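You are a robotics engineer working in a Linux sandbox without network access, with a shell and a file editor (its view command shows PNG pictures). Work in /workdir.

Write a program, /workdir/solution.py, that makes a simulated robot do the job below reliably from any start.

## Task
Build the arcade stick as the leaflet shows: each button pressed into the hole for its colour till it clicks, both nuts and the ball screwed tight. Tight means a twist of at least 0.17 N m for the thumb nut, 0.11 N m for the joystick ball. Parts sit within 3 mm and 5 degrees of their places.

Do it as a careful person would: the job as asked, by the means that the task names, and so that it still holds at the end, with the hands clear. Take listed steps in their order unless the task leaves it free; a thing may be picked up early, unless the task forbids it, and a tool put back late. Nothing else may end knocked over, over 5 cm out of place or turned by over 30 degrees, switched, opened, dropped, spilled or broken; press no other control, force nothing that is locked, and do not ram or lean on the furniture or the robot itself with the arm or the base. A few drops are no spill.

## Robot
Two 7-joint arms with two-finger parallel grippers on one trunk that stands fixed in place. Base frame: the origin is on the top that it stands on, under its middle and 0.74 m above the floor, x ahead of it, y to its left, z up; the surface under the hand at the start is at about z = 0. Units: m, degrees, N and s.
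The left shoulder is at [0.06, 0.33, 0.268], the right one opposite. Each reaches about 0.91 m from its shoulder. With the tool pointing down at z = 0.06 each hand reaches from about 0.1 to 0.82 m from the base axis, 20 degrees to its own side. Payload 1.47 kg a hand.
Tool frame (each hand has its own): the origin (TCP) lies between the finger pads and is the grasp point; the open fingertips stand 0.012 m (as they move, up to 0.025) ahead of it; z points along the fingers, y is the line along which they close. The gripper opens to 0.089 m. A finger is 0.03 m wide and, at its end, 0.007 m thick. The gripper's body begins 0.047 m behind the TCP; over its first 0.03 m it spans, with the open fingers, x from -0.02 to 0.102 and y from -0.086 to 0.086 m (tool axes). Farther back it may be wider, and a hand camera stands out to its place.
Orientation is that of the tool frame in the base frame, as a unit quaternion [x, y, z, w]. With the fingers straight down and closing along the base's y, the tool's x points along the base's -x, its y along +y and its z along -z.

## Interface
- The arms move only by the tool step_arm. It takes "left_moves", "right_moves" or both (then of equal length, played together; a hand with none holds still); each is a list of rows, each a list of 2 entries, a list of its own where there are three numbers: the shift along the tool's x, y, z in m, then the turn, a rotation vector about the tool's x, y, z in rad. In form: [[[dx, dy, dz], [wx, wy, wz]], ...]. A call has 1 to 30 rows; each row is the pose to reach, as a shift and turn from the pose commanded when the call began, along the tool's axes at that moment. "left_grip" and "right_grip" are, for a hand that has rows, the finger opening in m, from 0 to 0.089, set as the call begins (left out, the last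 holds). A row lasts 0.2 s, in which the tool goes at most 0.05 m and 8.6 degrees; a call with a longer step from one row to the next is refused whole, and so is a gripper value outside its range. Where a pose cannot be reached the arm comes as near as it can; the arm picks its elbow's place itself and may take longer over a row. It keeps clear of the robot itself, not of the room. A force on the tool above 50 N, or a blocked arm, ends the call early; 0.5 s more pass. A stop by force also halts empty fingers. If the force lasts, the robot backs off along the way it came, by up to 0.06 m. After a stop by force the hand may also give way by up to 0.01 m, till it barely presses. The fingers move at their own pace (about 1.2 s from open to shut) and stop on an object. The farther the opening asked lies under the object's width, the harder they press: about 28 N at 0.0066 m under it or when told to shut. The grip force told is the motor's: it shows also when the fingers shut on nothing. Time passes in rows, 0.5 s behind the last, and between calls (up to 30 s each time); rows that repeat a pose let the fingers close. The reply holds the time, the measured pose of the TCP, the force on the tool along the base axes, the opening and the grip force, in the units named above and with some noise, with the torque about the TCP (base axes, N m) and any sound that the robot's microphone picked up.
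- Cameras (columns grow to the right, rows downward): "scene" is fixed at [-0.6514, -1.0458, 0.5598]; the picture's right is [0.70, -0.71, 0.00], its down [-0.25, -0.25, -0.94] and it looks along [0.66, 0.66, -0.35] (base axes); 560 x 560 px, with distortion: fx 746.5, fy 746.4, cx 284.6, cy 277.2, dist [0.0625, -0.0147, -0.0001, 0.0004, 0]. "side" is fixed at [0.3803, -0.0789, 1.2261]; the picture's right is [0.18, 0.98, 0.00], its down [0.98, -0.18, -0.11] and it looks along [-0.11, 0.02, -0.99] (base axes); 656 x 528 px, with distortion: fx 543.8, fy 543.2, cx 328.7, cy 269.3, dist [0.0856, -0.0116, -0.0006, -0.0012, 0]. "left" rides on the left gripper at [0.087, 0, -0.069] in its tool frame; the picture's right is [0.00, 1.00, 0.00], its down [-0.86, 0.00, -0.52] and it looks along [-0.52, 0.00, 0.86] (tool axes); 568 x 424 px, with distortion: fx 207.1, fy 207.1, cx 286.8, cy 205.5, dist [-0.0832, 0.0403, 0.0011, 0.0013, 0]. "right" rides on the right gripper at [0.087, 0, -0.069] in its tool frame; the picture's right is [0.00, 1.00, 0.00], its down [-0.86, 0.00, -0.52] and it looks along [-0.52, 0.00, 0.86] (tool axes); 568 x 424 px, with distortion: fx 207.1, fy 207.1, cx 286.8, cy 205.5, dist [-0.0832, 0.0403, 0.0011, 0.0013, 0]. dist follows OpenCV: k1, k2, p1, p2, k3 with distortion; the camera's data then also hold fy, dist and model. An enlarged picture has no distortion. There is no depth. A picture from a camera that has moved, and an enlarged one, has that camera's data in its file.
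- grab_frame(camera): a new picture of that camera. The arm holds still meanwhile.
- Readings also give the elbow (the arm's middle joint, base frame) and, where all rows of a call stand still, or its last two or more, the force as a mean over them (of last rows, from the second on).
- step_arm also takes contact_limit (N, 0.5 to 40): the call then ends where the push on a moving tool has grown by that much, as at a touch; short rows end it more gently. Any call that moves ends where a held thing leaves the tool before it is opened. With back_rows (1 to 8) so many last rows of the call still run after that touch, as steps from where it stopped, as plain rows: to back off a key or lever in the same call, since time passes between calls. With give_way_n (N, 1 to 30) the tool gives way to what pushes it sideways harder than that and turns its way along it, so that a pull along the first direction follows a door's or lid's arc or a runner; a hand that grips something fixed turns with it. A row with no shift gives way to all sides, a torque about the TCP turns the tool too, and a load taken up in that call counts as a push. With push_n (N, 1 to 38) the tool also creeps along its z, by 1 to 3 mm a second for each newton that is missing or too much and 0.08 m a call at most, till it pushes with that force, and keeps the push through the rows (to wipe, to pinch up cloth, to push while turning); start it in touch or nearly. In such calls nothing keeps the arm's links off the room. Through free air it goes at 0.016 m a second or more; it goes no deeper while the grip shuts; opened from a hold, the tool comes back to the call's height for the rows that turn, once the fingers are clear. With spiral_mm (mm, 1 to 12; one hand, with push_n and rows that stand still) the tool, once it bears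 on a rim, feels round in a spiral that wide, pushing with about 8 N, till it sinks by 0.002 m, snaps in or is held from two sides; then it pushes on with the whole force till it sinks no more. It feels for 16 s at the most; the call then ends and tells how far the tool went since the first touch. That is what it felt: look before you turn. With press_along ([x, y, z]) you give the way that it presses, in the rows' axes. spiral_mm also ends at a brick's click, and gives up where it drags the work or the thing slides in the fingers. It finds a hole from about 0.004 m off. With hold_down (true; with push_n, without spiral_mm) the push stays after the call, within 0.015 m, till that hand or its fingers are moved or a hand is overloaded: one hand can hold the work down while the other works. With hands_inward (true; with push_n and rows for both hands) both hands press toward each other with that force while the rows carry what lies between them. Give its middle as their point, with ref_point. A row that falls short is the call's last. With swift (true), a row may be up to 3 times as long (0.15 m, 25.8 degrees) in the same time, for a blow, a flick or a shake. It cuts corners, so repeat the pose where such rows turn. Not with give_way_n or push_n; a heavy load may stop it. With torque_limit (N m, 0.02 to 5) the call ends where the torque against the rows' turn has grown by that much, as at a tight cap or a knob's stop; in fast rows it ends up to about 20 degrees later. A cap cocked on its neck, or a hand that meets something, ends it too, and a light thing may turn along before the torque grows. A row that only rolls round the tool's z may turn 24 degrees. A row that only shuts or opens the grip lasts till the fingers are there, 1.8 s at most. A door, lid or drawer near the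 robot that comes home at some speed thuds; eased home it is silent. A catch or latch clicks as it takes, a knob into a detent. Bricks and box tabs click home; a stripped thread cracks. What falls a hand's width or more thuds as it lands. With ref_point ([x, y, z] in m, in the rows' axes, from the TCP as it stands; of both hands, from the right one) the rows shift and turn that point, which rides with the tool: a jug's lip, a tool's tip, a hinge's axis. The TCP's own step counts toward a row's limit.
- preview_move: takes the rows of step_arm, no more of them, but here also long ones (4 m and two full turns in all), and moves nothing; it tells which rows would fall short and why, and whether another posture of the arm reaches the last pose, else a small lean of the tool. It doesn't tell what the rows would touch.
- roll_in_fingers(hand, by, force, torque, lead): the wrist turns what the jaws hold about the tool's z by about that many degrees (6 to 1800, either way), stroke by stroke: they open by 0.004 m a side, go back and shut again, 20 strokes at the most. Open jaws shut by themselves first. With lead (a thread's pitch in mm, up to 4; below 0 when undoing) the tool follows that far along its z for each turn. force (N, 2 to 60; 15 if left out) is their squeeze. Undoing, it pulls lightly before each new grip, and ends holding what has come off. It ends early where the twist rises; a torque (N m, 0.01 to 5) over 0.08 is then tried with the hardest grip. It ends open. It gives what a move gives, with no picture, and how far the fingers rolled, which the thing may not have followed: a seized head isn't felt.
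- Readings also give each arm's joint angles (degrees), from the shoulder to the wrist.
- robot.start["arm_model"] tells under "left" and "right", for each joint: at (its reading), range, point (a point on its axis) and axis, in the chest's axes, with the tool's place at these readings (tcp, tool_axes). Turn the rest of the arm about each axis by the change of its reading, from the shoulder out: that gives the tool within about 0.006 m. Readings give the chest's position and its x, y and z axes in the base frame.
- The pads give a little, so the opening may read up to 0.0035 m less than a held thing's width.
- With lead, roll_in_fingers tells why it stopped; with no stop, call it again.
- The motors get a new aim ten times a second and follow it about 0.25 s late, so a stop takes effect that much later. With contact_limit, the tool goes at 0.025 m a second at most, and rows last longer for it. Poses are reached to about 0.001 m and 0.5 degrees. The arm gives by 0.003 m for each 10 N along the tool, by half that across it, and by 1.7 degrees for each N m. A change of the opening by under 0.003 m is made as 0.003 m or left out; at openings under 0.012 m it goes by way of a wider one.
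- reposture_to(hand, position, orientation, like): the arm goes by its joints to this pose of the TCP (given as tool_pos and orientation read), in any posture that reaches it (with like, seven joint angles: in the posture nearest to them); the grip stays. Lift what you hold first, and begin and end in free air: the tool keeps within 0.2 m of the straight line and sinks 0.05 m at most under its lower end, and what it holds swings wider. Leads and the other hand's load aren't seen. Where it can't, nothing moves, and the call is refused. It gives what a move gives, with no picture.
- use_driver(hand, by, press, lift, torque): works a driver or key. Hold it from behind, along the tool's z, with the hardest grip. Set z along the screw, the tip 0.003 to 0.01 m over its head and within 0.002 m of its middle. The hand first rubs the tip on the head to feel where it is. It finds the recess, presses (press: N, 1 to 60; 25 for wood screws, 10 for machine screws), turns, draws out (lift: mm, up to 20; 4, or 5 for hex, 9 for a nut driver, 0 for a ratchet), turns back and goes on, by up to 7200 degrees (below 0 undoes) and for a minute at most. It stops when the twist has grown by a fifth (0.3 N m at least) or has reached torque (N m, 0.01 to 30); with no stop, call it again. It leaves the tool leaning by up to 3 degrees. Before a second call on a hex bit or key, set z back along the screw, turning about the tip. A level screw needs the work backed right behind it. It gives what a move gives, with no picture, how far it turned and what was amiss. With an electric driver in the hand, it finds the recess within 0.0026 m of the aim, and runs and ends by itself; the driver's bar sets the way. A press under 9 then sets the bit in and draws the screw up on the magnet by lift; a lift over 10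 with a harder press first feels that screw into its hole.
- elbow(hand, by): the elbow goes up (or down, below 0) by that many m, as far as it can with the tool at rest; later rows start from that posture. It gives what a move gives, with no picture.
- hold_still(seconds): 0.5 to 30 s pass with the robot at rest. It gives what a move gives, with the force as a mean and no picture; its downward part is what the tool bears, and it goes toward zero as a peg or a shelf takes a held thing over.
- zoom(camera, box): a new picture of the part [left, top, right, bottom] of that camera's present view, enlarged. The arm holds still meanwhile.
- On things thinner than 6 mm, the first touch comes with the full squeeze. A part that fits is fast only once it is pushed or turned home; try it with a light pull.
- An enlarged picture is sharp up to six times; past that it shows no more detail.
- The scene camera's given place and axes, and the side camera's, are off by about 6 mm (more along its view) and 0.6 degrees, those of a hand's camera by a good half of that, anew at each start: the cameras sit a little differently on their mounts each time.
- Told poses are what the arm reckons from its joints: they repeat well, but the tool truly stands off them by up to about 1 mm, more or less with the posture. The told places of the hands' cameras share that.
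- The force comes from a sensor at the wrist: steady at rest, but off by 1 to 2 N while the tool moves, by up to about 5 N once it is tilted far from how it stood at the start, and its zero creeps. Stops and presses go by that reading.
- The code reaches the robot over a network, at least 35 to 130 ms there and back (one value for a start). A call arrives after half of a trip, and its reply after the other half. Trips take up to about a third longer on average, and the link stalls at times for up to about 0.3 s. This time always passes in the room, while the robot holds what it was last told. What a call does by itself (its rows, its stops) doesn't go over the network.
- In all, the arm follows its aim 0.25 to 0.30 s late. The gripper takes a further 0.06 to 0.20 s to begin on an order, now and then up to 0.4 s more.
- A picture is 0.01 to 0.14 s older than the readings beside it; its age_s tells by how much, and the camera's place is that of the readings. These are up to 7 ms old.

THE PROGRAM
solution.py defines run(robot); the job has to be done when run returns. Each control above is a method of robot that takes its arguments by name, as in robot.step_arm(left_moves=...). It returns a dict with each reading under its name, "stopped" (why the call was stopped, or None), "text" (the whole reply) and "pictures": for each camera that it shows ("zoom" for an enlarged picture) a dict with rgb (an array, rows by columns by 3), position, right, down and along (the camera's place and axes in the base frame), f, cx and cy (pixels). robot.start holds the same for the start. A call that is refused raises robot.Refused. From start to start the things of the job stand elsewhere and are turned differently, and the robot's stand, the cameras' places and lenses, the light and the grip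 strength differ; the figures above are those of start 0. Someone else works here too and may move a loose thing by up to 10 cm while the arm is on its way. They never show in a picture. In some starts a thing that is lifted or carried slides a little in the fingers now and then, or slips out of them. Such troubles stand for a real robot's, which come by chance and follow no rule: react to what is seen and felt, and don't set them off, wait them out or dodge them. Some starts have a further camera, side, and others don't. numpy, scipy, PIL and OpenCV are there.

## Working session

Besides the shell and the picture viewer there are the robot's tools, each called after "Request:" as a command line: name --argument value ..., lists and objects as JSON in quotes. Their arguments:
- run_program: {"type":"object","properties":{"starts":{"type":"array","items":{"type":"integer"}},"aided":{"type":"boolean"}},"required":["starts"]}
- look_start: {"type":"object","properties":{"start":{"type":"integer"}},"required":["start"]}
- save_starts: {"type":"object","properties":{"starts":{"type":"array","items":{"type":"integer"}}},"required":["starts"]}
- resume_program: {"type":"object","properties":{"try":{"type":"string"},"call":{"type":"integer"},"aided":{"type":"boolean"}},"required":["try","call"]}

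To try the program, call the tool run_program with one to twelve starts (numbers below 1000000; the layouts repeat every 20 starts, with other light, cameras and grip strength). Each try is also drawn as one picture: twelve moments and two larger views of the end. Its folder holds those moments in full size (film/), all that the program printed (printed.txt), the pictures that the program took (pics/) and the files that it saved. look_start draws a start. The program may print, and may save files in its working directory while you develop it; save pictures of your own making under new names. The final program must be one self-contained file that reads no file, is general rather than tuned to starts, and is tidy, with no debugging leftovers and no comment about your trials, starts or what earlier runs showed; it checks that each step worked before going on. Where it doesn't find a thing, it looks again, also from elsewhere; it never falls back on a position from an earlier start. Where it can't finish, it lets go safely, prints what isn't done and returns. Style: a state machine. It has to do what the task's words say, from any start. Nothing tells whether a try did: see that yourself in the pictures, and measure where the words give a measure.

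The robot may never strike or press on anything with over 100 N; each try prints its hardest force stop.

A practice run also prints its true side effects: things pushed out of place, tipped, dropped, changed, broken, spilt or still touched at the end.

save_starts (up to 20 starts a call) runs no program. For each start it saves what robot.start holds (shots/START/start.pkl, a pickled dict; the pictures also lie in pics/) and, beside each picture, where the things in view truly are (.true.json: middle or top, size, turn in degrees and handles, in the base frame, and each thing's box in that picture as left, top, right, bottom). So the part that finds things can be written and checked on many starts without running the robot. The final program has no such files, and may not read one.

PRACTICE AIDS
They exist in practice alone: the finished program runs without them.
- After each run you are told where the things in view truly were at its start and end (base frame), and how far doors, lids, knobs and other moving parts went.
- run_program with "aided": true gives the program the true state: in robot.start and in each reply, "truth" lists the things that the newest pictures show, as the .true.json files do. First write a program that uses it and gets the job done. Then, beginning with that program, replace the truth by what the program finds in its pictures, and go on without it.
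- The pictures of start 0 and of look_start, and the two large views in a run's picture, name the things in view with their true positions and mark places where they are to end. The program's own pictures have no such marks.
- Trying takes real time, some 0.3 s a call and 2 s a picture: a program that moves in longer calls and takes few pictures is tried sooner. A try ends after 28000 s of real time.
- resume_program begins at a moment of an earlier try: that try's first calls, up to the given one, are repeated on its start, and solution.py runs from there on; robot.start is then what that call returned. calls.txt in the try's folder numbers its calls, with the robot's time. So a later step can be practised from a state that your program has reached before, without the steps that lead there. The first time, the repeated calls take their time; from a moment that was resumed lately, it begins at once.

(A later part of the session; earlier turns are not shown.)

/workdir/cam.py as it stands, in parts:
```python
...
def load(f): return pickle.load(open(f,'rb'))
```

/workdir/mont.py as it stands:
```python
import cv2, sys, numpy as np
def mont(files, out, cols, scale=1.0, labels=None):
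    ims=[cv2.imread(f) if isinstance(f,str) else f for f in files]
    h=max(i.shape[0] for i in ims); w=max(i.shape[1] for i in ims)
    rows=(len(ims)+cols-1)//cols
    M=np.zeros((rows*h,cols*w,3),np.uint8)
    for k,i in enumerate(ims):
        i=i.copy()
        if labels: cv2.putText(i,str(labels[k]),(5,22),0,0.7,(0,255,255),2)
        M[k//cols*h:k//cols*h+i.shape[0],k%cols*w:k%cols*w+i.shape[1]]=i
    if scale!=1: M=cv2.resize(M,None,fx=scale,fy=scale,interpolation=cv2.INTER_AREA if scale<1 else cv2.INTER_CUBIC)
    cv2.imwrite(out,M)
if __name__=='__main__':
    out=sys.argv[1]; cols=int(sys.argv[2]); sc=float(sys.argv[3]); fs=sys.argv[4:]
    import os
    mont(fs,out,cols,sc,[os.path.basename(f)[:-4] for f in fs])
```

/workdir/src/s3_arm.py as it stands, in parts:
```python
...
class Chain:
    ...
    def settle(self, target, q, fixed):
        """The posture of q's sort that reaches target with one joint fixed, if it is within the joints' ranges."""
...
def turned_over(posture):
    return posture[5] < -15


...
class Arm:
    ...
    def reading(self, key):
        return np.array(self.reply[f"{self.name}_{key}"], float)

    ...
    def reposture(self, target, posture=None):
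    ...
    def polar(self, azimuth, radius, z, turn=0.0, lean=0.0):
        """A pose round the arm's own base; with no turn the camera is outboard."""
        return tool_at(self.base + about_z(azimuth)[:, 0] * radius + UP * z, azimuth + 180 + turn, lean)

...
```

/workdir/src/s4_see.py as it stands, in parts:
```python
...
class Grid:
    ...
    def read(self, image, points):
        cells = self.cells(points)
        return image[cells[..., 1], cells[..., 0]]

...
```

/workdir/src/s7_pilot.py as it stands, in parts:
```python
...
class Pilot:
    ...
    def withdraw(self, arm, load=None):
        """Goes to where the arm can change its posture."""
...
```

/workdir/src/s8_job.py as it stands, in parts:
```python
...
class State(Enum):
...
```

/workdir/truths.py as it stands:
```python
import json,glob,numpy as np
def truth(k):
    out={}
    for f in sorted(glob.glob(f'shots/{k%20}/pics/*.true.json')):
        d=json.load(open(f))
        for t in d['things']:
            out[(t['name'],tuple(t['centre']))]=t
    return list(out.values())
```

```bash
cd /workdir && cat src/s8_job.py
```

```text
# ---------------------------------------------------------------- the job

class State(Enum):
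    PREPARE = auto()
    CALIBRATE = auto()
    SURVEY = auto()
    CHOOSE = auto()
    SEARCH = auto()
    FIND_BORE = auto()
    APPROACH = auto()
    LOCATE = auto()
    PICK = auto()
    CARRY = auto()
    SET_DOWN = auto()
    ALIGN = auto()
    INSERT = auto()
    LOWER = auto()
    PRESS = auto()
    THREAD = auto()
    TIGHTEN = auto()
    COME_BACK = auto()
    CHECK = auto()
    RECOVER = auto()
    STOP = auto()
    DONE = auto()


# Heights of a part's foot over its seat in mm: for each look on its way in, and once it has entered.
WAY_IN = {BOARD: ([16], 1.8), JOYSTICK: ([14], 2.5), PANEL: ([48, 19], 2.5), THUMB_NUT: ([15], 6.5),
          SHAFT_SLEEVE: ([47], 2.5), DUST_WASHER: ([42, 28], 2.5), BALL: ([13], 4.8),
          **{kind: ([26], 16) for kind in (START, *BUTTONS.values())}}
# What is tried, in mm along the panel's x and y and in degrees, till it goes over both studs.
PANEL_SHIFTS = [(0, 0, 0), (0, 0.8, 0), (0, -0.8, 0), (0.8, 0, 0), (-0.8, 0, 0), (0, 0, 0.3), (0, 0, -0.3)]
PATIENCE = 14


class Job:
    """The state machine. Each state is a method that returns the next state; any Trouble leads to RECOVER."""

    def __init__(self, robot):
        self.arms = [Arm(robot, name) for name in ("left", "right")]
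        self.scene = Scene([arm.base for arm in self.arms])
        self.planner = Planner(self.arms, self.scene)
        self.pilot = Pilot(self.planner)
        self.scout = Scout(self.pilot)
        self.state, self.interrupted = State.PREPARE, None
        self.troubles = 0
        self.steps = []
        self.part = self.move = None
        self.grip = None  # the tool's pose in the frame of the held part
        self.goal = None  # where that part is to go; in the case's frame if it is a seat
        self.tries = self.detours = 0  # in this grip: at the seat, and to another place
        self.last_seen = None  # where the part of this step was last
        self.panel_rest = None  # where the panel lay
        self.ball_is_askew = False

    def run(self):
        while self.state is not State.DONE:
            try:
                self.state = getattr(self, self.state.name.lower())()
            except Trouble as trouble:
                print(f"{self.state.name}: {trouble}")
                if self.state not in (State.RECOVER, State.COME_BACK):
                    self.interrupted = self.state
                self.state = State.RECOVER

    @property
    def arm(self):
        return self.move.arm

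    @property
    def kind(self):
        return self.part.kind

    @property
    def step(self):
        return self.steps[len(self.scene.seated)]

    @property
    def held(self):
        """The pose of the part in the hand."""
        return self.arm.tool @ self.grip.inverse()

    @property
    def holds(self):
        """Whether the fingers are shut on the part, and not on something else."""
        return self.arm.holds and abs(self.arm.width - self.move.grasp.width) < 4 * MM

    @property
    def target(self):
        return self.scene.case @ self.goal if self.move.seats else self.goal

    @property
    def height(self):
        """Of the held part over its target."""
        return self.held.p[2] - self.target.p[2]

    # ------------------------------------------------------------ getting to know the table

    def prepare(self):
        for arm in self.arms:
            azimuth, radius, _ = arm.bearing(arm.aim)
            arm.move(Pose(arm.polar(azimuth, min(radius, 0.38), LOOKOUT_Z).p, arm.aim.R))
        for arm, side in zip(self.arms, (1, -1)):
            for azimuth in (-65, -35, -80, -10):
                if self.pilot.visit(arm, arm.polar(side * azimuth, 0.36, LOOKOUT_Z, 0, 22)):
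                    self.scene.case = find_case(arm.look())
                    if self.scene.case is not None:
                        return State.CALIBRATE
        raise Trouble("the case is not in sight")

    def calibrate(self):
        """Each camera's offset and colour cast, from views all round the case."""
        for arm in self.arms:
            azimuth, radius, _ = arm.bearing(self.scene.case)
            radius = np.clip(radius, 0.27, 0.56)
            while gap(arm.polar(azimuth, radius, 0).p, self.planner.other(arm).base) < 0.28:
                radius -= 0.02
            views = []
            for turn, z in ((0, 0.24), (120, 0.24), (60, 0.15), (-60, 0.15), (-120, 0.24), (90, 0.2), (-90, 0.2)):
                lookout = arm.polar(azimuth, radius, z, turn)
                if len(views) < 5 + self.troubles and self.pilot.visit(arm, lookout, at_once=bool(views)):
                    views.append(arm.look())
            arm.mount, self.scene.case = measure_mount(views, self.scene.case)
            arm.gains = table_gains(views, self.scene.case)
        self.scene.erase(self.scene.case, [CASE])
        return State.SURVEY

    def survey(self):
        for arm in self.arms[::-1]:
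            for lookout in self.scout.lookouts(arm):
                if self.pilot.visit(arm, lookout):
                    self.scout.look(arm)
        if self.scout.hues is None and not self.scout.search(lambda: self.scout.hues, self.scene.case.p):
            print("The leaflet's colour plan can't be read.")
            return State.STOP
        self.steps = leaflet_steps(self.scout.hues)
        return State.CHOOSE

    def search(self):
        """Looks for the part of this step: round where it was last, and everywhere if no other of its kind is at hand."""
        kind, scout = self.step.kind, self.scout
        scout.lost, scout.dismissed = kind, []
        if self.last_seen is not None:
            scout.search_round(Part(kind, self.scene.case @ self.step.pose), self.last_seen)
        if not self.candidates() and not scout.search(self.candidates, self.scene.case.p if self.last_seen is None else self.last_seen):
            print(f"No {kind.name} is to be found.")
            return State.STOP
        return State.FIND_BORE if kind is BALL else State.CHOOSE

    def find_bore(self):
        """A ball that hides its bore counts as upright; if that has proved wrong, it is given a quarter turn."""
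        ball = self.candidates()[0]
        if not self.scout.find_bore(ball) and self.ball_is_askew:
            ball.pose = Pose(ball.pose(2 * BALL_CENTRE), tipped(0, 180))
        self.ball_is_askew = False
        return State.CHOOSE

    # ------------------------------------------------------------ fetching a part

    def choose(self):
        if len(self.scene.seated) == len(self.steps):
            return State.STOP
        parts, seat = self.candidates(), self.scene.case @ self.step.pose
        if not parts:
            return State.SEARCH
        if self.step.kind in LAID_IN and self.sits(parts[0].pose, self.step.kind, seat):
            self.scene.loose.remove(parts[0])
            return self.next_step()
        parts = [part for part in parts if self.scene.over_case(part.pose.p)] or parts
        hides_its_seat = self.step.kind is PANEL and self.scene.over_case(parts[0].pose.p)
        plans = [(self.planner.plan(part, self.panel_rest if hides_its_seat else seat, not hides_its_seat), part) for part in parts]
        plans = [(move, part) for move, part in plans if move is not None]
        if not plans:
            self.scene.loose = [part for part in self.scene.loose if part not in parts]
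            self.last_seen, self.planner.failed = parts[0].pose.p, []
            raise Trouble(f"no grip brings the {self.step.kind.name} to its seat")
        self.move, self.part = min(plans, key=lambda plan: plan[0].cost)
        self.part.pose, self.last_seen = self.move.start, self.move.start.p
        self.goal = self.scene.case.inverse() @ self.move.goal if self.move.seats else self.move.goal
        return State.APPROACH

    def approach(self):
        arm, grasp = self.arm, self.move.grasp
        if self.kind is PANEL and self.move.seats:
            self.panel_rest = self.part.pose
            self.sight_studs()
        height = (60 if self.kind is PANEL else 90) * MM
        self.pilot.travel(arm, self.part.pose @ grasp.tool, height, grasp.swing, opening=grasp.opening)
        return State.LOCATE

    def locate(self):
        """Looks round, and measures the part from two heights."""
        kind, part = self.kind, self.part
        self.scout.look(self.arm)
        blockers = self.scene.assembly()
        views = [self.close_up(part.pose, 20 * MM)]
        guesses = either_way(part.pose) if kind in (BOARD, PANEL) else [part.pose]
        fit = best_fit(kind.model, guesses, views, lying_freedom(kind, part.pose), 6 * MM, blockers)
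        if fit.support > 0.5 and difference(fit.pose, part.pose)[1] > 90:
            part.pose = fit.pose
            return State.CHOOSE
        if fit.support > 0.5:
            self.arm.move((fit.pose @ self.move.grasp.tool).raised((25 if kind is PANEL else 35) * MM), contact_limit=8)
            views.append(self.close_up(fit.pose, 12 * MM))
            fit = fit_model(kind.model, fit.pose, views, lying_freedom(kind, part.pose), 2.5 * MM, blockers)
        self.scene.loose = [other for other in self.scene.loose if other is not part]
        if fit.support <= 0.5:
            raise Trouble(f"the {kind.name} is not where it was")
        part.pose = fit.pose
        return State.PICK

    def pick(self):
        arm, grasp = self.arm, self.move.grasp
        tool = self.part.pose @ grasp.tool
        if not arm.feel(tool, 6) and difference(arm.tool, tool)[0] > 2 * MM:
            raise Trouble(f"the fingers met something on their way to the {self.kind.name}")
        arm.grip(grasp.shut)
        if not arm.holds or abs(arm.width - grasp.width) > 6 * MM:
            raise Trouble(f"the fingers did not close on the {self.kind.name} as meant")
        came_up = arm.feel(arm.aim.raised((7 if self.kind in SMALL_KINDS else 12) * MM), 12)
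        on_thread = self.kind in TIGHT and self.move.seats and gap(self.part.pose.p, self.target.p) < 5 * MM
        if not came_up and not on_thread:
            raise Trouble(f"the {self.kind.name} does not come up")
        self.grip, self.tries, self.detours, grasp.width = grasp.tool, 0, 0, arm.width
        if not came_up:
            return State.TIGHTEN
        self.measure_grip([self.close_up(self.held, 12 * MM)])
        return State.CARRY

    def carry(self):
        height = WAY_IN[self.kind][0][0] if self.move.seats else 14
        self.pilot.travel(self.arm, self.target @ self.grip, height * MM, self.move.grasp.swing, (self.part, self.grip))
        return State.ALIGN if self.move.seats else State.SET_DOWN

    def set_down(self):
        self.arm.feel((self.target @ self.grip).raised(-8 * MM), 4)
        self.expect_hold()
        self.last_seen = self.held(self.kind.middle)
        self.let_go()
        return State.SEARCH

    # ------------------------------------------------------------ putting it in

    def align(self):
        """Measures the seat and the part in the hand, and centres the one over the other."""
        for height in WAY_IN[self.kind][0]:
            self.arm.move((self.target @ self.grip).raised(height * MM), speed=0.05)
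            self.expect_hold()
            if self.kind is PANEL:
                self.measure_grip(self.stud_views(self.held))
            else:
                views = [self.arm.look(), self.arm.zoom(np.vstack([self.held(self.kind.skin), self.target.p]), 20 * MM)]
                self.measure_grip(views[1:])
                self.measure_case(views)
            if gap(self.held.p, self.target.p) > 6 * MM:
                return State.CARRY
            self.arm.move((self.target @ self.grip).raised((height - 2) * MM), speed=0.03)
        return State.LOWER if self.kind is PANEL else State.INSERT

    def lower(self):
        """A stud that misses its hole tips the panel in the fingers; each such touch weakens the grip."""
        arm, firm = self.arm, self.arm.width
        for x, y, yaw in PANEL_SHIFTS:
            if self.sinks(self.target @ flat(x * MM, y * MM, 0, yaw) @ self.grip):
                arm.feel(arm.aim.raised(-14 * MM), 4)
                break
            if not self.holds or arm.width < firm - 2 * MM:
                break
        return State.CHECK

    def insert(self):
        arm, entered = self.arm, WAY_IN[self.kind][1] * MM
        self.tries += 1
        arm.clicks = 0
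        arm.feel((self.target @ self.grip).raised(-4 * MM), 5)
        self.expect_hold()
        if self.height > entered:
            arm.push([arm.aim] * 3, 8, spiral_mm=2.5)
            self.expect_hold()
        if self.height > entered:
            raise Trouble(f"the {self.kind.name} stands {self.height / MM:.1f} mm over its seat")
        return State.CHECK if self.kind in LAID_IN else State.THREAD if self.kind in TIGHT else State.PRESS

    def press(self):
        for force in (14, 22, 30, 38, 38):
            if not self.arm.clicks:
                self.arm.push([self.arm.aim] * 8, force, give_way_n=3)
        if not self.arm.clicks and not self.is_fast():
            raise Trouble(f"the {self.kind.name} does not click")
        return State.CHECK

    def thread(self):
        """Turns the part under a light push, stroke by stroke, till its thread has caught."""
        arm, turned = self.arm, 0
        while turned < 640:
            if not arm.holds:
                self.turn_back(look=True)
                arm.grip(0)
                self.expect_hold()
            axis, stroke = Pose([self.grip.inverse().p[0], 0, 0]), self.stroke()
            arm.push([arm.aim @ axis @ flat(0, 0, 0, turn) @ axis.inverse() for turn in range(8, stroke + 1, 8)], 4)
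            turned += stroke
            if self.is_fast():
                return State.TIGHTEN
            arm.feel(arm.aim.raised(-12 * MM), 3)
            arm.grip(self.move.grasp.width + 10 * MM)
        arm.grip(0)
        raise Trouble(f"the thread of the {self.kind.name} does not catch")

    def tighten(self):
        strokes = []
        while sum(strokes) < 4000:
            self.turn_back(look=len(strokes) % 3 == 0)
            strokes.append(self.stroke())
            if self.arm.roll(strokes[-1], TIGHT[self.kind]):
                return State.CHECK
        raise Trouble(f"the {self.kind.name} does not get tight")

    def come_back(self):
        """Leaves a part on its thread and returns to it in a fresh posture."""
        arm, grasp = self.arm, self.move.grasp
        part = flat(*self.target.p[:2], np.clip(self.held.p[2] - self.target.p[2], 0, 5 * MM) + self.target.p[2], self.target.yaw)
        arm.grip(grasp.width + 10 * MM)
        self.pilot.travel(arm, part @ grasp.tool, 35 * MM, opening=grasp.opening)
        self.centre_on(part)
        return self.interrupted

    def check(self):
        """Lets go and sees whether the part sits in its seat; where it doesn't show well, from other sides too."""
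        arm, kind = self.arm, self.kind
        self.let_go()
        self.last_seen = self.target.p
        for lookout in [None] + self.scout.lookouts_over(self.target.p, arm):
            if lookout is None or self.pilot.visit(arm, lookout):
                if lookout is not None and kind is not PANEL:
                    self.measure_case([arm.look()])
                view = self.close_up(self.target, 20 * MM)
                fit = fit_model(kind.model, self.target, [view], lying_freedom(kind, self.target), 4 * MM, self.scene.assembly())
                if fit.support > 0.3 and self.sits(fit.pose, kind, self.target):
                    return self.next_step()
        raise Trouble(f"the {kind.name} does not sit in its seat")

    # ------------------------------------------------------------ when something goes wrong, and the end

    def recover(self):
        self.troubles += 1
        if self.troubles > PATIENCE:
            return State.STOP
        if self.interrupted in (State.PREPARE, State.CALIBRATE):
            return State.PREPARE
        if not self.steps:
            return State.SURVEY
        if self.interrupted in (State.CHOOSE, State.SEARCH, State.FIND_BORE):
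            return State.CHOOSE
        arm = self.arm
        if self.grip is None:
            if self.interrupted in (State.APPROACH, State.LOCATE, State.PICK):
                self.planner.failed.append((arm, self.part.pose @ self.move.grasp.tool))
        elif self.interrupted is State.TIGHTEN or self.interrupted is State.THREAD and not arm.holds:
            return State.COME_BACK
        elif self.holds and self.back_off():
            return self.retreat()
        else:
            self.last_seen, self.grip = self.held(self.kind.middle), None
        if arm.width < self.move.grasp.opening - 5 * MM:
            arm.grip(max(arm.width + 4 * MM, release_opening(self.kind, self.move.grasp)))
        arm.glide([arm.aim.raised(np.clip(0.14 - arm.aim.p[2], 0.005, 0.06))], speed=0.1)
        return State.SEARCH if self.scene.lacks(self.kind) else State.CHOOSE

    def back_off(self):
        """Lifts the held part clear of its seat; tells whether it came up."""
        over_seat = self.move.seats and gap(self.held.p, self.target.p) < 20 * MM
        rise = WAY_IN[self.kind][0][0] * MM - self.height if over_seat else 0.0
        return self.arm.feel(self.arm.aim.raised(max(rise, 6 * MM)), 8) and self.holds

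    def retreat(self):
        """With the part still in the hand: tries its seat again, or puts it down for a new grip."""
        arm = self.arm
        at_seat = self.interrupted in (State.INSERT, State.PRESS, State.THREAD)
        if at_seat and self.tries < 3:
            return State.ALIGN
        self.detours += 1
        if self.detours > 2:
            self.goal = self.held.raised(-self.held.p[2])
            return State.SET_DOWN
        self.ball_is_askew = at_seat and self.kind is BALL
        self.planner.failed.append((arm, self.target @ self.grip))
        rest = self.panel_rest if self.kind is PANEL else self.planner.rest_near(self.part, arm, self.move.grasp)
        self.move, self.goal = replace(self.move, seats=False), rest
        return State.CARRY

    def stop(self):
        for arm in self.arms:
            try:
                if arm.holds:
                    arm.feel(arm.aim.raised(-arm.aim.p[2]), 4)
                    arm.grip(arm.width + 10 * MM)
                self.pilot.park(arm)
            except Trouble as trouble:
                print(f"STOP: {trouble}")
        missing = [step.kind.name for step in self.steps[len(self.scene.seated):]] if self.steps else ["every part"]
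        print("Not done: " + ", ".join(missing) if missing else "The arcade stick is built.")
        return State.DONE

    # ------------------------------------------------------------ what several states do

    def candidates(self):
        return [part for part in self.scene.loose if part.kind is self.step.kind]

    @staticmethod
    def sits(pose, kind, seat):
        """Whether a part at that pose is in its seat."""
        distance, angle = min((difference(pose, same) for same in kind.same_poses(seat)), key=lambda apart: apart[1])
        return distance < 3.5 * MM and (pose.tilt if kind in SMALL_KINDS else angle) < 4

    def next_step(self):
        self.scene.seated.append(self.step)
        self.troubles, self.planner.failed, self.last_seen, self.scout.lost = 0, [], None, None
        return State.CHOOSE

    def close_up(self, pose, margin):
        return self.arm.look() if self.kind is PANEL else self.arm.zoom(pose(self.kind.skin), margin)

    def expect_hold(self):
        if not self.holds:
            raise Trouble(f"the {self.kind.name} has left the fingers")

    def measure_grip(self, views):
        """Where the part sits in the fingers; a round one counts as tilted only if that fits clearly better."""
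        self.expect_hold()
        guess, kind, blockers = self.held, self.kind, self.scene.assembly()
        if kind in SMALL_KINDS:
            guess = self.arm.tool @ Pose(self.grip.p, self.move.grasp.tool.R).inverse()
            fit = fit_model(kind.model, guess, views, freedom((4, 0.7, 3), (0, 0, 0)), 5 * MM, blockers)
            if kind is not BALL:
                tilted = fit_model(kind.model, self.held, views, freedom((4, 0.7, 3), (0, 8, 0)), 5 * MM, blockers)
                if difference(tilted.pose, guess)[1] > 3 and tilted.count > 1.15 * fit.count:
                    fit = tilted
        else:
            fit = fit_model(kind.model, guess, views, freedom((4, 4, 4), (3, 3, 3)), 5 * MM, blockers)
        if fit.support < 0.4:
            raise Trouble(f"the {kind.name} doesn't sit in the fingers as it should")
        self.grip = fit.pose.inverse() @ self.arm.tool

    def measure_case(self, views):
        """By its rim and floor while it is open, later by the panel; if it has been moved, all round its place."""
        scene = self.scene
        model, level = (panel_model, PANEL_Z * MM) if scene.covered else (case_model, 0.0)
        blockers = [body for body in scene.assembly()[1:] if body[1] is not PANEL.hull]
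        blockers += [(self.held, self.kind.hull)] if self.grip is not None else []
        guess = flat(*scene.case.p[:2], level, scene.case.yaw)
        fit = fit_model(model, guess, views, freedom((3, 3, 2), (0, 0, 1)), 4 * MM, blockers)
        if fit.support < 0.35:
            shifts = itertools.product(np.arange(-0.1, 0.11, 0.02), repeat=2)
            guesses = [guess @ flat(*shift) for shift in shifts]
            fit = best_fit(model, guesses, views[:1], freedom((10, 10, 1), (0, 0, 5)), 12 * MM, blockers)
        if fit.support < 0.35:
            raise Trouble("the case is not where it was")
        scene.case = fit.pose.raised(-level)

    def sight_studs(self):
        """The panel will hide its seat: so that is measured first, from where the hand will hold the panel over it."""
        arm, grasp, scene = self.arm, self.move.grasp, self.scene
        self.pilot.travel(arm, self.target @ grasp.tool, 60 * MM, grasp.swing, opening=grasp.opening)
        self.measure_case([arm.look()])
        arm.move((self.target @ grasp.tool).raised(WAY_IN[PANEL][0][-1] * MM), contact_limit=8)
        fit = fit_model(case_model, scene.case, self.stud_views(self.target), freedom((3, 3, 3), (1, 1, 1)), 2.5 * MM, scene.assembly()[1:])
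        if fit.support > 0.5:
            self.goal = scene.case.inverse() @ fit.pose @ self.step.pose

    def sinks(self, seated):
        """Lowers the panel a millimetre at a time; tells whether it gets over the studs' tips without a touch."""
        arm = self.arm
        arm.move(arm.aim.raised(seated.p[2] + 17 * MM - arm.aim.p[2]), seated.raised(17 * MM), speed=0.02)
        width, load = arm.width, arm.reading("ft_force")[2]
        return all(arm.play([seated.raised(height * MM)] * 3) and abs(arm.width - width) < 0.4 * MM
                   and arm.reading("ft_force")[2] < load + 1.5 for height in range(15, 9, -1))

    def stud_views(self, panel):
        return [self.arm.look()] + [self.arm.zoom(panel(HOLES[at].skin()), 35 * MM) for at in STUDS_AT]

    def is_fast(self):
        """Whether the held part stays in its seat under a light pull."""
        came_off = any(self.arm.feel(self.arm.aim.raised(5 * MM), 4) for _ in range(2))
        self.expect_hold()
        return not came_off

    def turn_back(self, look):
        """Opens the fingers and takes them back for a new stroke."""
        arm = self.arm
        if arm.holds:
            arm.grip(self.move.grasp.width + 10 * MM)
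        arm.spin(arm.room_to_spin(wrap(self.target.yaw - tool_yaw(arm.aim) - 135) + 135))
        posture = arm.reading("joint angles")
        if abs(posture[2]) > 35 and not turned_over(posture):
            arm.raise_elbow()
        if look:
            self.centre_on(flat(*self.held.p, tool_yaw(arm.aim)))

    def stroke(self):
        """How far the hand can screw on from where it stands."""
        degrees = round(-self.arm.room_to_spin(-THREAD_STROKE))
        if degrees < 24:
            raise Trouble(f"the hand has no room to turn the {self.kind.name}")
        return degrees

    def centre_on(self, guess):
        """Sets the open fingers round the part that stands on its thread."""
        fit = fit_model(self.kind.model, guess, [self.close_up(guess, 12 * MM)], freedom((2, 2, 2), (0, 0, 0)), 4 * MM)
        if fit.support < 0.5:
            self.grip = None
            raise Trouble(f"the {self.kind.name} is not on its thread")
        self.grip = self.move.grasp.tool
        self.arm.feel(fit.pose @ self.grip, 6)

    def let_go(self):
        self.arm.grip(max(self.arm.width, release_opening(self.kind, self.move.grasp)))
        self.grip = None
        self.arm.glide([self.arm.aim.raised((45 if self.kind in SMALL_KINDS else 80) * MM)], speed=0.1)


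def run(robot):
    Job(robot).run()
```

```bash
cd /workdir && cat lg.sh h1.py t9.py; ./lg.sh 039_start91 410 445 260
```

```text
#!/bin/bash
# lg.sh run from to : log between call numbers, without picture lines
awk -v a=$2 -v b=$3 '/^#[0-9]+/{n=substr($1,2)+0} n>=a && n<=b' runs/$1/log.txt | grep -v -E "^#[0-9]+ prev [lr]$" | awk '/^#[0-9]+ (grab|zoom) [lr]$/{printf "%s%s ", $1, substr($2,1,1); next} {print}' | cut -c1-${4:-200}

def HOOK(job):
    for arm, azs in ((job.arms[1], (3, 50, -40)), (job.arms[0], (-3,))):
      job.pilot.wake(arm)
      arm.grip(0.0345)
      for az in azs:
        for r in (0.128, 0.16):
          line = f'RES {arm.name} az {az} r {r}: '
          for turn in (0, 50, 80, -50, -80):
            for side in (1, -1):
              arm.reposture(arm.polar(az, 0.26, 0.2, turn))
              q = arm.chain.settle(arm.polar(az, r, 0.09, turn), [0, -20, 0, 160, side * 155, -35, 0], 4)
              if q is None: line += '-'; continue
              try:
                arm.reposture(arm.polar(az, r, 0.2, turn), q); line += 'T' if turned_over(arm.reading('joint angles')) else 'N'
              except Trouble as e: line += 'x'
            line += ' '
          print(line)
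    job.state = State.DONE
exec(open('off.py').read())
import sys,time
run=sys.argv[1]
for n in map(int,sys.argv[2:]):
    j=job_at(run,n); j.planner.failed=[]; print('case',show(j.scene.case),j.step.kind.name,[show(p.pose) for p in j.candidates()])
    for k in range(4):
        t=time.time(); keep={id(p):p.pose for p in j.scene.loose}
        try: s=j.choose()
        except Trouble as e: print(e); break
        m=j.move; a=m.arm; T=m.start@m.grasp.tool; G=m.goal@m.grasp.tool
        f=lambda T: f'{mm(T.p).round()} turn {a.bearing(T)[2]:.0f} lean {180-T.tilt:.0f} q {np.round(a.chain.posture(T,m.grasp.swing))} clr {mm(j.scene.clearance(T(gripper_skin(m.grasp.opening))[None],j.scene.bodies(but=j.part))).ravel().round()}'
        print(f'{time.time()-t:.1f}s',a.name,f'{m.cost:.1f}',m.seats,f(T),'\n        ->',f(G))
        j.planner.failed.append((a,T))
        for p in j.scene.loose: p.pose=keep[id(p)]
#410g #411z #412z #413z >>  add thumb nut [ 190.5 -519.3   -0.8] yaw 0.0 tilt 0.0
== CHOOSE after #413 
== APPROACH after #413 thumb nut right cost 6.6 seats True swing 0.0 from [ 190.5 -519.3   -0.8] yaw 150.0 tilt 0.0 to [ 187.  -322.1   50.8] yaw -164.9 tilt 0.0
#414 693s step r grip=0.0445 p 208.0,-544.0,200.4 q -54,-42,-2,157,-1,65,1 F 1,-0,1 w 44.4/0 
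#415 694s repo r  p 208.1,-543.9,200.3 q -54,-42,-2,157,-1,65,-24 F 0,-1,1 w 44.4/0 
#417 696s step r  p 190.7,-519.3,118.7 q -54,-43,-2,172,-2,52,-24 F 1,-0,0 w 44.4/0 
== LOCATE after #417 
#418g #419z #420z #421z >>  fit locate thumb nut [ 190.7 -520.     0.1] yaw 150.0 tilt 0.0 moved [-0.5  0.5  0.9] sup 1.00 n 66
#422 707s step r lim=8 p 191.0,-520.0,64.8 q -53,-31,-3,176,-2,36,-24 F 1,-1,1 w 44.4/0 
#423z >>  fit locate thumb nut [ 190.4 -519.8   -0.7] yaw 150.0 tilt 0.0 moved [ 0.3 -0.  -0.8] sup 1.00 n 132
== PICK after #423 
#424 709s step r lim=6 p 190.7,-519.8,29.2 q -53,-20,-4,177,-2,23,-24 F 1,-1,1 w 44.4/0 
#425 711s step r grip=0.0 p 190.7,-519.7,29.1 q -53,-20,-4,177,-2,23,-24 F 1,-1,1 w 24.0/28 
#426 712s step r lim=12 p 190.8,-519.9,36.4 q -53,-22,-3,177,-3,26,-24 F 1,-1,0 w 24.0/28 
#427z >>  fit measure_grip thumb nut [ 190.5 -520.9    7.3] yaw 149.7 tilt 0.2 moved [-0.3  1.1  0.4] sup 0.95 n 56
>>  fit measure_grip thumb nut [ 189.9 -520.5    6.8] yaw 149.7 tilt 0.7 moved [ 0.4  1.1 -0.2] sup 0.95 n 56
== CARRY after #427 
#429 716s step r  p 207.5,-544.7,200.6 q -53,-42,-2,157,-2,66,-24 F 0,-1,0 w 24.0/28 
#430 718s repo r  p 319.5,-311.6,200.5 q 4,-42,0,157,0,66,-11 F 1,-1,0 w 24.0/28 
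#431 reposture_to right REFUSED it found no way there; nothing moved
#432 reposture_to right REFUSED it found no way there; nothing moved
!! TROUBLE carry the right arm finds no way to its place
== RECOVER after #432 foot [-131.    25.3  120.6]
#433 719s step r lim=8 p 319.5,-311.7,206.7 q 4,-43,0,156,0,67,-11 F 1,-1,0 w 24.0/28 
== CARRY after #433 
#435 724s step r  p 190.0,-519.2,43.6 q -43,-26,-18,176,-16,29,-0 F 1,-1,0 w 24.0/28 
#436 725s step r  p 190.1,-519.0,43.4 q -43,-26,-18,176,-16,29,-0 F 1,-1,0 w 24.0/28 
== SET_DOWN after #436 
#437 727s step r lim=4 p 190.4,-519.8,28.5 q -42,-20,-19,177,-16,24,-0 F 1,-1,0 w 23.1/28 stopped in row 1 (right hand): TOUCH
#438 728s step r grip=0.031 p 190.4,-519.8,28.5 q -42,-20,-19,177,-16,24,-0 F 1,-1,1 w 31.2/0 
#439 729s step r  p 190.5,-519.2,74.2 q -43,-35,-17,175,-15,40,-0 F 1,-1,0 w 31.2/0 
== SEARCH after #439 
#441 732s step r  p 206.7,-543.4,200.4 q -40,-44,-14,157,-10,67,-1 F 1,-1,0 w 31.2/0 
#442 733s repo r  p 206.8,-545.3,200.5 q -55,-43,-1,157,-1,65,1 F 1,-1,0 w 31.2/0 
#443g #444z >>  add thumb nut [  47.8 -615.6   20.7] yaw -80.3 tilt 89.1
#445z >>  add thumb nut [ 189.3 -519.9   -0.9] yaw 0.0 tilt 0.0
== CHOOSE after #445 
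== APPROACH after #445 thumb nut right cost 8.8 seats True swing 0.0 from [ 189.3 -519.9   -0.9] yaw 150.0 tilt 0.0 to [ 187.  -322.1   50.8] yaw 165.1 tilt 0.0
```

```bash
cd /workdir && cat build.py && cat dev.py | head -120 && python3 - <<'E'
exec(open('off.py').read())
import pickle
s=pickle.load(open('shots/11/start.pkl','rb'))
print(s['arm_model']['right'])
E
```

```text
"""build.py dev|final [run_dir call [hook.py]]: concatenates the sources into solution.py"""
import sys,glob,pickle,base64,zlib,os
mode=sys.argv[1]
hooks=[a for a in sys.argv[2:] if a.endswith('.py')]; args=[a for a in sys.argv[2:] if not a.endswith('.py')]
s=''.join(open(f).read() for f in sorted(glob.glob('src/s*.py'))+([] if mode=='final' else ['dev.py'])+hooks)
if args:
    d=args[0].rstrip('/'); st={'call':int(args[1])}
    first=sorted(glob.glob('runs/*_start'+d.split('_start')[1]+'/start.pkl'))[-1]
    st['start']=pickle.loads(zlib.decompress(open(first,'rb').read()))
    st['state']=open(f'{d}/state{int(args[1]):04d}.pkl','rb').read()
    s=s.replace('STATE = None','STATE = pickle.loads(zlib.decompress(base64.b64decode(%r)))'%base64.b64encode(zlib.compress(pickle.dumps(st))))
open('solution.py','w').write(s); compile(s,'solution.py','exec'); print(len(s.split('\n')),'lines')


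# ---- development wrapper (not part of the final program)
import pickle, base64, zlib, traceback, io, sys, time
STATE = None
class Logged:
    def __init__(s, robot):
        s._r = robot; s.Refused = robot.Refused; s.start = dict(robot.start); s.n = 0; s.f = open('log.txt', 'w'); s.t = s.start.get('t', 0)
        if STATE:
            first = STATE['start']; s.n = STATE['call']
            s.start = {**first, **{k: v for k, v in s.start.items() if k != 'pictures'}, 'pictures': first['pictures']}
        global LOG; LOG = s
    def note(s, *a):
        print(*a, file=s.f); s.f.flush()
    def __getattr__(s, name):
        def call(**k):
            s.n += 1
            h = k.get('hand') or k.get('camera') or ('left' if 'left_moves' in k else 'right')
            opts = ' '.join(f"{a.replace('left_', '').replace('right_', '').replace('contact_limit', 'lim')}={round(b, 4) if isinstance(b, float) else b}" for a, b in k.items() if a not in ('hand', 'camera', 'left_moves', 'right_moves', 'position', 'orientation', 'like', 'box'))
            try: r = getattr(s._r, name)(**k)
            except s.Refused as e:
                s.note(f'#{s.n} {name} {h} REFUSED {e}'); raise
            s.t = r.get('t', s.t)
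            if name in ('grab_frame', 'zoom'):
                p = dict(r['pictures']['zoom' if name == 'zoom' else h]); del p['rgb']; p['hand'] = h; p['width'] = s.last[h+'_width']
                s.note(f'#{s.n} {name[:4]} {h[0]}')
                PICS[s.n] = p
                cv2.imwrite(f'p{s.n:04d}.jpg', r['pictures']['zoom' if name == 'zoom' else h]['rgb'][..., ::-1], [cv2.IMWRITE_JPEG_QUALITY, 97, cv2.IMWRITE_JPEG_SAMPLING_FACTOR, cv2.IMWRITE_JPEG_SAMPLING_FACTOR_444])
                return r
            extra = [l for l in r['text'].split('\n') if not l.startswith(('left_', 'right_', 'chest', 't:', 'stops so far', 'left joints', 'right joints'))]
            if h+'_tool_pos' in r:
                s.last = r
                f = lambda v, d: ','.join(f'{x:.{d}f}' for x in v)
                s.note(f"#{s.n} {s.t:.0f}s {name[:4]} {h[0]} {opts} p {f(np.array(r[h+'_tool_pos'])*1e3, 1)} q {f(r[h+'_joint angles'], 0)} F {f(r[h+'_ft_force'], 0)} w {r[h+'_width']*1e3:.1f}/{r[h+'_finger_force']:.0f}", *[e.replace('the force on the tool changed by as much as was asked', 'TOUCH').split('; the commanded pose')[0] for e in (extra or [r['stopped'] or ''])])
            else: s.note(f'#{s.n} {name[:4]} {h[0]}', *[e for e in extra if 'every row is in reach' not in e])
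            return r
        return call
PICS = {}
def note(*a): LOG.note('>>', *a)
np.set_printoptions(suppress=True)
def mm(p): return np.round(np.asarray(p)*1e3, 1)
def show(T): return f'{mm(T.p)} yaw {T.yaw:.1f} tilt {T.tilt:.1f}'
_fit_model = fit_model
def fit_model(model, guess, views, *a, **k):
    f = _fit_model(model, guess, views, *a, **k); who = sys._getframe(1).f_code.co_name
    who = sys._getframe(3).f_code.co_name if who == '<genexpr>' else who
    if who not in ('identify', 'find_plate', 'find_case', 'lying_poses'):
        name = next((kind.name for kind in KIT if kind.model is model), 'case')
        note(f' fit {who} {name} {show(f.pose)} moved {mm(guess.inverse()(f.pose.p))} sup {f.support:.2f} n {f.count}')
    return f
_add = Scene.add
def add(self, part):
    note(' add', part.kind.name, show(part.pose)); _add(self, part)
Scene.add = add
class Saver(pickle.Pickler):
    def persistent_id(s, o):
        if isinstance(o, Kind): return ('kind', o.name)
        if isinstance(o, type) and o.__module__ == __name__ and globals().get(o.__name__) is o: return ('g', o.__name__)
        if isinstance(o, Logged): return ('robot',)
        if isinstance(o, View): return ('lens', next(a.name for a in JOB.arms if a.lens is o))
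        if isinstance(o, Grid): return ('grid',)
        if any(o is a.reply for a in JOB.arms): return ('reply',)
        if o is JOB.scene.room and o is not None: return ('none',)
class Loader(pickle.Unpickler):
    def persistent_load(s, i):
        return {'kind': lambda: next(k for k in KIT if k.name == i[1]), 'g': lambda: globals()[i[1]], 'robot': lambda: LOG, 'none': lambda: None, 'reply': lambda: LOG.start,
                'lens': lambda: View(LOG.start['pictures'][i[1]], OPEN), 'grid': lambda: Scene([]).grid}[i[0]]()
def logged_state(name, method):
    def state(self):
        extra = ''
        if name == 'approach': extra = f'{self.kind.name} {self.arm.name} cost {self.move.cost:.1f} seats {self.move.seats} swing {self.move.grasp.swing} from {show(self.move.start)} to {show(self.move.goal)}'
        if name in ('press', 'thread', 'check', 'recover', 'tighten') and self.grip is not None: extra = f'foot {mm(self.target.inverse()(self.held.p))}'
        LOG.note(f'== {name.upper()} after #{LOG.n} {extra}')
        b = io.BytesIO(); Saver(b).dump(self); open(f'state{LOG.n:04d}.pkl', 'wb').write(zlib.compress(b.getvalue(), 1)) if name in ('choose', 'align', 'recover', 'tighten', 'approach', 'insert', 'press', 'thread', 'pick', 'search', 'carry') and not SAVED.get(LOG.n) else None
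        SAVED[LOG.n] = SAVED.get(LOG.n) or name in ('choose', 'recover')
        try: return method(self)
        except Trouble as e: LOG.note('!! TROUBLE', name, e); raise
    return state
SAVED = {}
for _s in State:
    if hasattr(Job, _s.name.lower()): setattr(Job, _s.name.lower(), logged_state(_s.name.lower(), getattr(Job, _s.name.lower())))
def run(robot):
    global JOB
    r = Logged(robot); r.last = r.start
    if not STATE:
        st = {k: v for k, v in robot.start.items() if k != 'truth'}; st['pictures'] = {h: {**st['pictures'][h], 'rgb': st['pictures'][h]['rgb']*0} for h in ('left', 'right')}
        open('start.pkl', 'wb').write(zlib.compress(pickle.dumps(st)))
    try:
        if STATE: JOB = Loader(io.BytesIO(zlib.decompress(STATE['state']))).load()
        else: JOB = Job(r)
        HOOK(JOB)
        JOB.run()
    except Exception: print(traceback.format_exc()[-900:]); r.note(traceback.format_exc())
    finally:
        pickle.dump(PICS, open('pics.pkl', 'wb'))
        if JOB.scene.case is not None: pickle.dump(({a.name: (a.mount, a.gains) for a in JOB.arms}, (JOB.scene.case.p, JOB.scene.case.R)), open('cal.pkl', 'wb'))
        print(f'calls {r.n} time {r.t:.0f}s cpu {time.process_time():.0f}s hues', JOB.scout.hues)
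def HOOK(job): pass
{'at': [-86.42, -15.29, -2.06, 116.57, -0.54, 78.7, 91.7], 'range': [[-175.0, 175.0], [-116.0, 118.0], [-175.0, 175.0], [-3.0, 181.0], [-175.0, 175.0], [-95.0, 178.0], [-175.0, 175.0]], 'point': [[0.06, -0.33, 0.0], [0.06, -0.33, 0.0], [0.0552, -0.2529, 0.2827], [0.0565, -0.3035, 0.2965], [0.0661, -0.6544, 0.3055], [0.0661, -0.6544, 0.3055], [0.0684, -0.7304, 0.2085]], 'axis': [[0.0, 0.0, 1.0], [0.998, 0.0625, 0.0], [-0.0165, 0.2632, 0.9646], [0.9996, 0.0278, 0.0095], [0.0291, -0.9802, -0.1957], [0.9996, 0.0297, 0.0002], [0.0002, -0.0002, -1.0]], 'slides': [False, False, False, False, False, False, False], 'tcp': [0.0684, -0.7304, 0.0587], 'tool_axes': [[-1.0, 0.0, -0.0002], [0.0, 1.0, -0.0002], [0.0002, -0.0002, -1.0]]}
```

```bash
cd /workdir && cat > h1.py <<'E'

def HOOK(job):
    arm = job.arms[1]
    job.pilot.withdraw(arm, (job.part, job.grip))
    def matrix(tag):
      for az in (3, -40):
        for z in (0.2, 0.3):
         for r in (0.128, 0.16, 0.2):
          line = f'RES {tag} az {az} z {z} r {r}: '
          for turn in (0, 15, 50, -30, -60):
              try: arm.reposture(arm.polar(az, 0.26, z, turn))
              except Trouble as e:
                  line += 'b '; continue
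              q = arm.chain.settle(arm.polar(az, r, 0.09, turn), [0, -20, 0, 160, 155, -35, 0], 4)
              if q is None: line += '- '; continue
              try:
                arm.reposture(arm.polar(az, r, z, turn), q); line += 'T' if turned_over(arm.reading('joint angles')) else 'N'
              except Trouble as e: line += 'x'
              line += ' '
          print(line, arm.holds)
    matrix('held')
    job.state = State.DONE
E
python3 build.py dev runs/039_start91 427 h1.py
```

```text
2515 lines
```

Request:
resume_program --try "runs/039_start91" --call 427

```text
start 91: the program ran to its end; ended at 818 s after 118 calls; force stops 0; side effects: ak nut0 is still touched; picture: runs/040_start91/film.png
truly, at the start (base frame, m): circuit board middle [0.416, -0.02, 0.019], turned 97.0 degrees; joystick unit middle [0.443, -0.178, 0.039], turned -157.0 degrees; button panel middle [0.244, 0.136, 0.026], turned -100.0 degrees; shaft sleeve middle [0.275, -0.375, 0.015], turned 135.0 degrees; dust washer middle [0.408, -0.541, 0.019], turned -87.0 degrees; thumb nut middle [0.154, -0.449, 0.007], turned 43.0 degrees; thumb nut middle [0.309, -0.466, 0.007], turned -104.0 degrees; orange arcade button middle [0.503, -0.334, 0.015], turned 92.0 degrees; teal arcade button middle [0.221, -0.426, 0.015], turned -52.0 degrees; white arcade button middle [0.426, -0.71, 0.015], turned -38.0 degrees; purple arcade button middle [0.292, -0.676, 0.015], turned 111.0 degrees; teal arcade button middle [0.024, -0.625, 0.015], turned -64.0 degrees; purple arcade button middle [0.094, -0.151, 0.015], turned 65.0 degrees; orange arcade button middle [0.192, -0.693, 0.015], turned -34.0 degrees; white arcade button middle [0.072, -0.487,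 0.015], turned -54.0 degrees; start button middle [0.524, -0.537, 0.015], turned 21.0 degrees
truly, at the end (base frame, m): circuit board middle [0.248, -0.24, 0.018], turned -89.0 degrees; joystick unit middle [0.238, -0.115, 0.047], turned -180.0 degrees; button panel middle [0.247, -0.2, 0.048], turned -89.0 degrees; shaft sleeve middle [0.275, -0.375, 0.015], turned 135.0 degrees; dust washer middle [0.408, -0.541, 0.019], turned -87.0 degrees; thumb nut middle [0.259, -0.499, 0.277], turned -38.0 degrees; thumb nut middle [0.308, -0.077, 0.057], turned -27.0 degrees; orange arcade button middle [0.503, -0.334, 0.015], turned 92.0 degrees; teal arcade button middle [0.221, -0.426, 0.015], turned -52.0 degrees; white arcade button middle [0.426, -0.71, 0.015], turned -38.0 degrees; purple arcade button middle [0.292, -0.676, 0.015], turned 111.0 degrees; teal arcade button middle [0.024, -0.625, 0.015], turned -64.0 degrees; purple arcade button middle [0.094, -0.151, 0.015], turned 65.0 degrees; orange arcade button middle [0.192, -0.693, 0.015], turned -34.0 degrees; white arcade button middle [0.072, -0.487, 0.015], turned -54.0 degrees; start button middle [0.524, -0.537, 0.015], turned 21.0 degrees
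RES held az 3 z 0.2 r 0.128: x x - x x  True
RES held az 3 z 0.2 r 0.16: x x x x x  True
RES held az 3 z 0.2 r 0.2: x x x x x  True
RES held az 3 z 0.3 r 0.128: x x - x x  True
RES held az 3 z 0.3 r 0.16: x x x x x  True
RES held az 3 z 0.3 r 0.2: x x x x x  True
RES held az -40 z 0.2 r 0.128: x x - x x  True
RES held az -40 z 0.2 r 0.16: x x x x x  True
RES held az -40 z 0.2 r 0.2: x x x x x  True
RES held az -40 z 0.3 r 0.128: x x - x x  True
RES held az -40 z 0.3 r 0.16: x x x x x  True
RES held az -40 z 0.3 r 0.2: x x x x x  True
calls 545 time 818s cpu 1s hues ['orange', 'teal', 'grey', 'purple', 'teal', 'purple', 'orange', 'grey']
```

```bash
cd /workdir && grep -n "swing\|turned_over\|\.posture(\|\.settle(" src/*.py dev.py off.py t3.py t9.py | cut -c1-190; cat t3.py; cat sub.py
```

```text
src/s1_geom.py:289:    """How far the fingertips stand ahead of the TCP: they swing on links 55 mm long."""
src/s3_arm.py:76:    def posture(self, target, swing=0):
src/s3_arm.py:78:        q = self.settle(target, [0, 0, swing, 120, 0, 60, 0], 2)
src/s3_arm.py:80:            return self.settle(target, [0, -20, 0, 160, 155, -35, 0], 4)
src/s3_arm.py:84:def turned_over(posture):
src/s3_arm.py:214:        posture = self.chain.posture(target) if posture is None else posture
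src/s6_plan.py:20:    swing: float = 0.0
src/s6_plan.py:46:            for swing in (0, 30, -30, 60, -60):
src/s6_plan.py:47:                yield Grasp(tool, span - 9 * MM, span - 27 * MM, 0.05 / span + abs(swing) / 60, True, swing, span - 37 * MM)
src/s6_plan.py:105:    def strain(self, arm, tool, swing, screws):
src/s6_plan.py:108:        q = None if cost > 12 else arm.chain.posture(tool, swing)
src/s6_plan.py:112:            cost += ((arm.bearing(tool)[2] - (15 if turned_over(q) else THREAD_STROKE / 2)) / 20) ** 2
src/s6_plan.py:114:        return (cost + turned_over(q) + (q[6] / 150) ** 4 + ramp(abs(q[4]) - 70, 60) * (not turned_over(q))
src/s6_plan.py:131:                best = min(best, (costs[k] + self.strain(arm, tools[k], grasp.swing, screws), poses[k]), key=lambda entry: entry[0])
src/s6_plan.py:150:        a, b = (arm.chain.posture(pose @ grasp.tool, grasp.swing) for pose in (start, end))
src/s6_plan.py:251:            swing, stretch, share = np.abs(b - a)
src/s6_plan.py:252:            count = int(np.ceil(max(np.hypot(np.radians(swing) * max(a[1], b[1]), stretch) / 0.024, (swing + share * turning) / 8)))
src/s7_pilot.py:65:    def travel(self, arm, target, height, swing=0, load=None, opening=None):
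src/s7_pilot.py:73:        usual, posture = self.hub(arm, target), arm.chain.posture(target, swing)
src/s7_pilot.py:74:        ways = [(usual, arm.chain.posture(usual, swing))] + [(self.hub(arm, target, inner, 1.0), posture) for inner in (0.17, 0.21)]
src/s8_job.py:191:        self.pilot.travel(arm, self.part.pose @ grasp.tool, height, grasp.swing, opening=grasp.opening)
src/s8_job.py:235:        self.pilot.travel(self.arm, self.target @ self.grip, height * MM, self.move.grasp.swing, (self.part, self.grip))
src/s8_job.py:467:        self.pilot.travel(arm, self.target @ grasp.tool, 60 * MM, grasp.swing, opening=grasp.opening)
src/s8_job.py:498:        if abs(posture[2]) > 35 and not turned_over(posture):
dev.py:71:        if name == 'approach': extra = f'{self.kind.name} {self.arm.name} cost {self.move.cost:.1f} seats {self.move.seats} swing {self.move.grasp.swing} from {show(self.move.start
t9.py:11:        f=lambda T: f'{mm(T.p).round()} turn {a.bearing(T)[2]:.0f} lean {180-T.tilt:.0f} q {np.round(a.chain.posture(T,m.grasp.swing))} clr {mm(j.scene.clearance(T(gripper_skin(m.gr
exec(open('off.py').read())
import time,sys
class FakeRobot: start=pickle.load(open('shots/5/start.pkl','rb'))
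NAMES={'circuit board':BOARD,'joystick unit':JOYSTICK,'button panel':PANEL,'shaft sleeve':SHAFT_SLEEVE,'dust washer':DUST_WASHER,'thumb nut':THUMB_NUT,'start button':START,
 **{f'{h} arcade button':BUTTONS[h.replace('white','grey')] for h in('orange','teal','purple','white')}}
def world(k):
    arms=[Arm(FakeRobot,h) for h in('left','right')]; sc=Scene([a.base for a in arms]); sc.case=C20[k]
    xy=sc.grid.xy; cy=sc.case.p[1]; sc.heights[:]=0; sc.votes[(xy[...,0]>-.06)&(np.abs(xy[...,1]-cy)<.7)&(xy[...,0]<.8)]=1
    leaf=(xy[...,0]>sc.case.p[0]+.3)&(np.abs(xy[...,1]-cy+.04)<.21); sc.heights[leaf]=.2
    for t in truth(k):
        kind=NAMES[t['name']]; z=t['foot_top_z'][1] if kind is PANEL else .01 if kind is BOARD else t['foot_top_z'][0]
        sc.loose.append(Part(kind,flat(*t['centre'][:2],z,t['yaw'])))
    return arms,sc,Planner(arms,sc)
if __name__=='__main__':
  for k in map(int,sys.argv[1:]):
    arms,sc,pl=world(k); t0=time.time(); out=[]
    for step in leaflet_steps(['orange','teal','grey','purple','teal','purple','orange','grey'])[:-1]:
        s=''
        for n in range(3):
            c=[(pl.plan(p,sc.case@step.pose),p) for p in sc.loose if p.kind is step.kind]; c=[x for x in c if x[0]]
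            if not c: s+='NONE'; break
            m,p=min(c,key=lambda x:x[0].cost); T0,T1=m.start@m.grasp.tool,m.goal@m.grasp.tool
            s+=f"{m.arm.name[0]}{'' if m.seats else '*'}{m.cost:.0f}"+(f"[{m.arm.bearing(T0)[2]:.0f},{m.arm.bearing(T1)[2]:.0f},w{m.grasp.width*1e3:.0f}]" if p.kind is PANEL else '')+('/' if not m.grasp.can_seat else '')
            if m.seats: sc.loose.remove(p); break
            p.pose=m.goal
        sc.seated.append(step); out.append(step.kind.name[:3]+':'+s)
    print(k,f'{time.time()-t0:.0f}s',*out,flush=True)
def sub(f,a,b,n=1):
    import glob
    f=glob.glob('src/'+f+'*.py')[0] if not f.endswith('.py') else f
    s=open(f).read(); assert s.count(a)==n,(f,a,s.count(a)); open(f,'w').write(s.replace(a,b))
```

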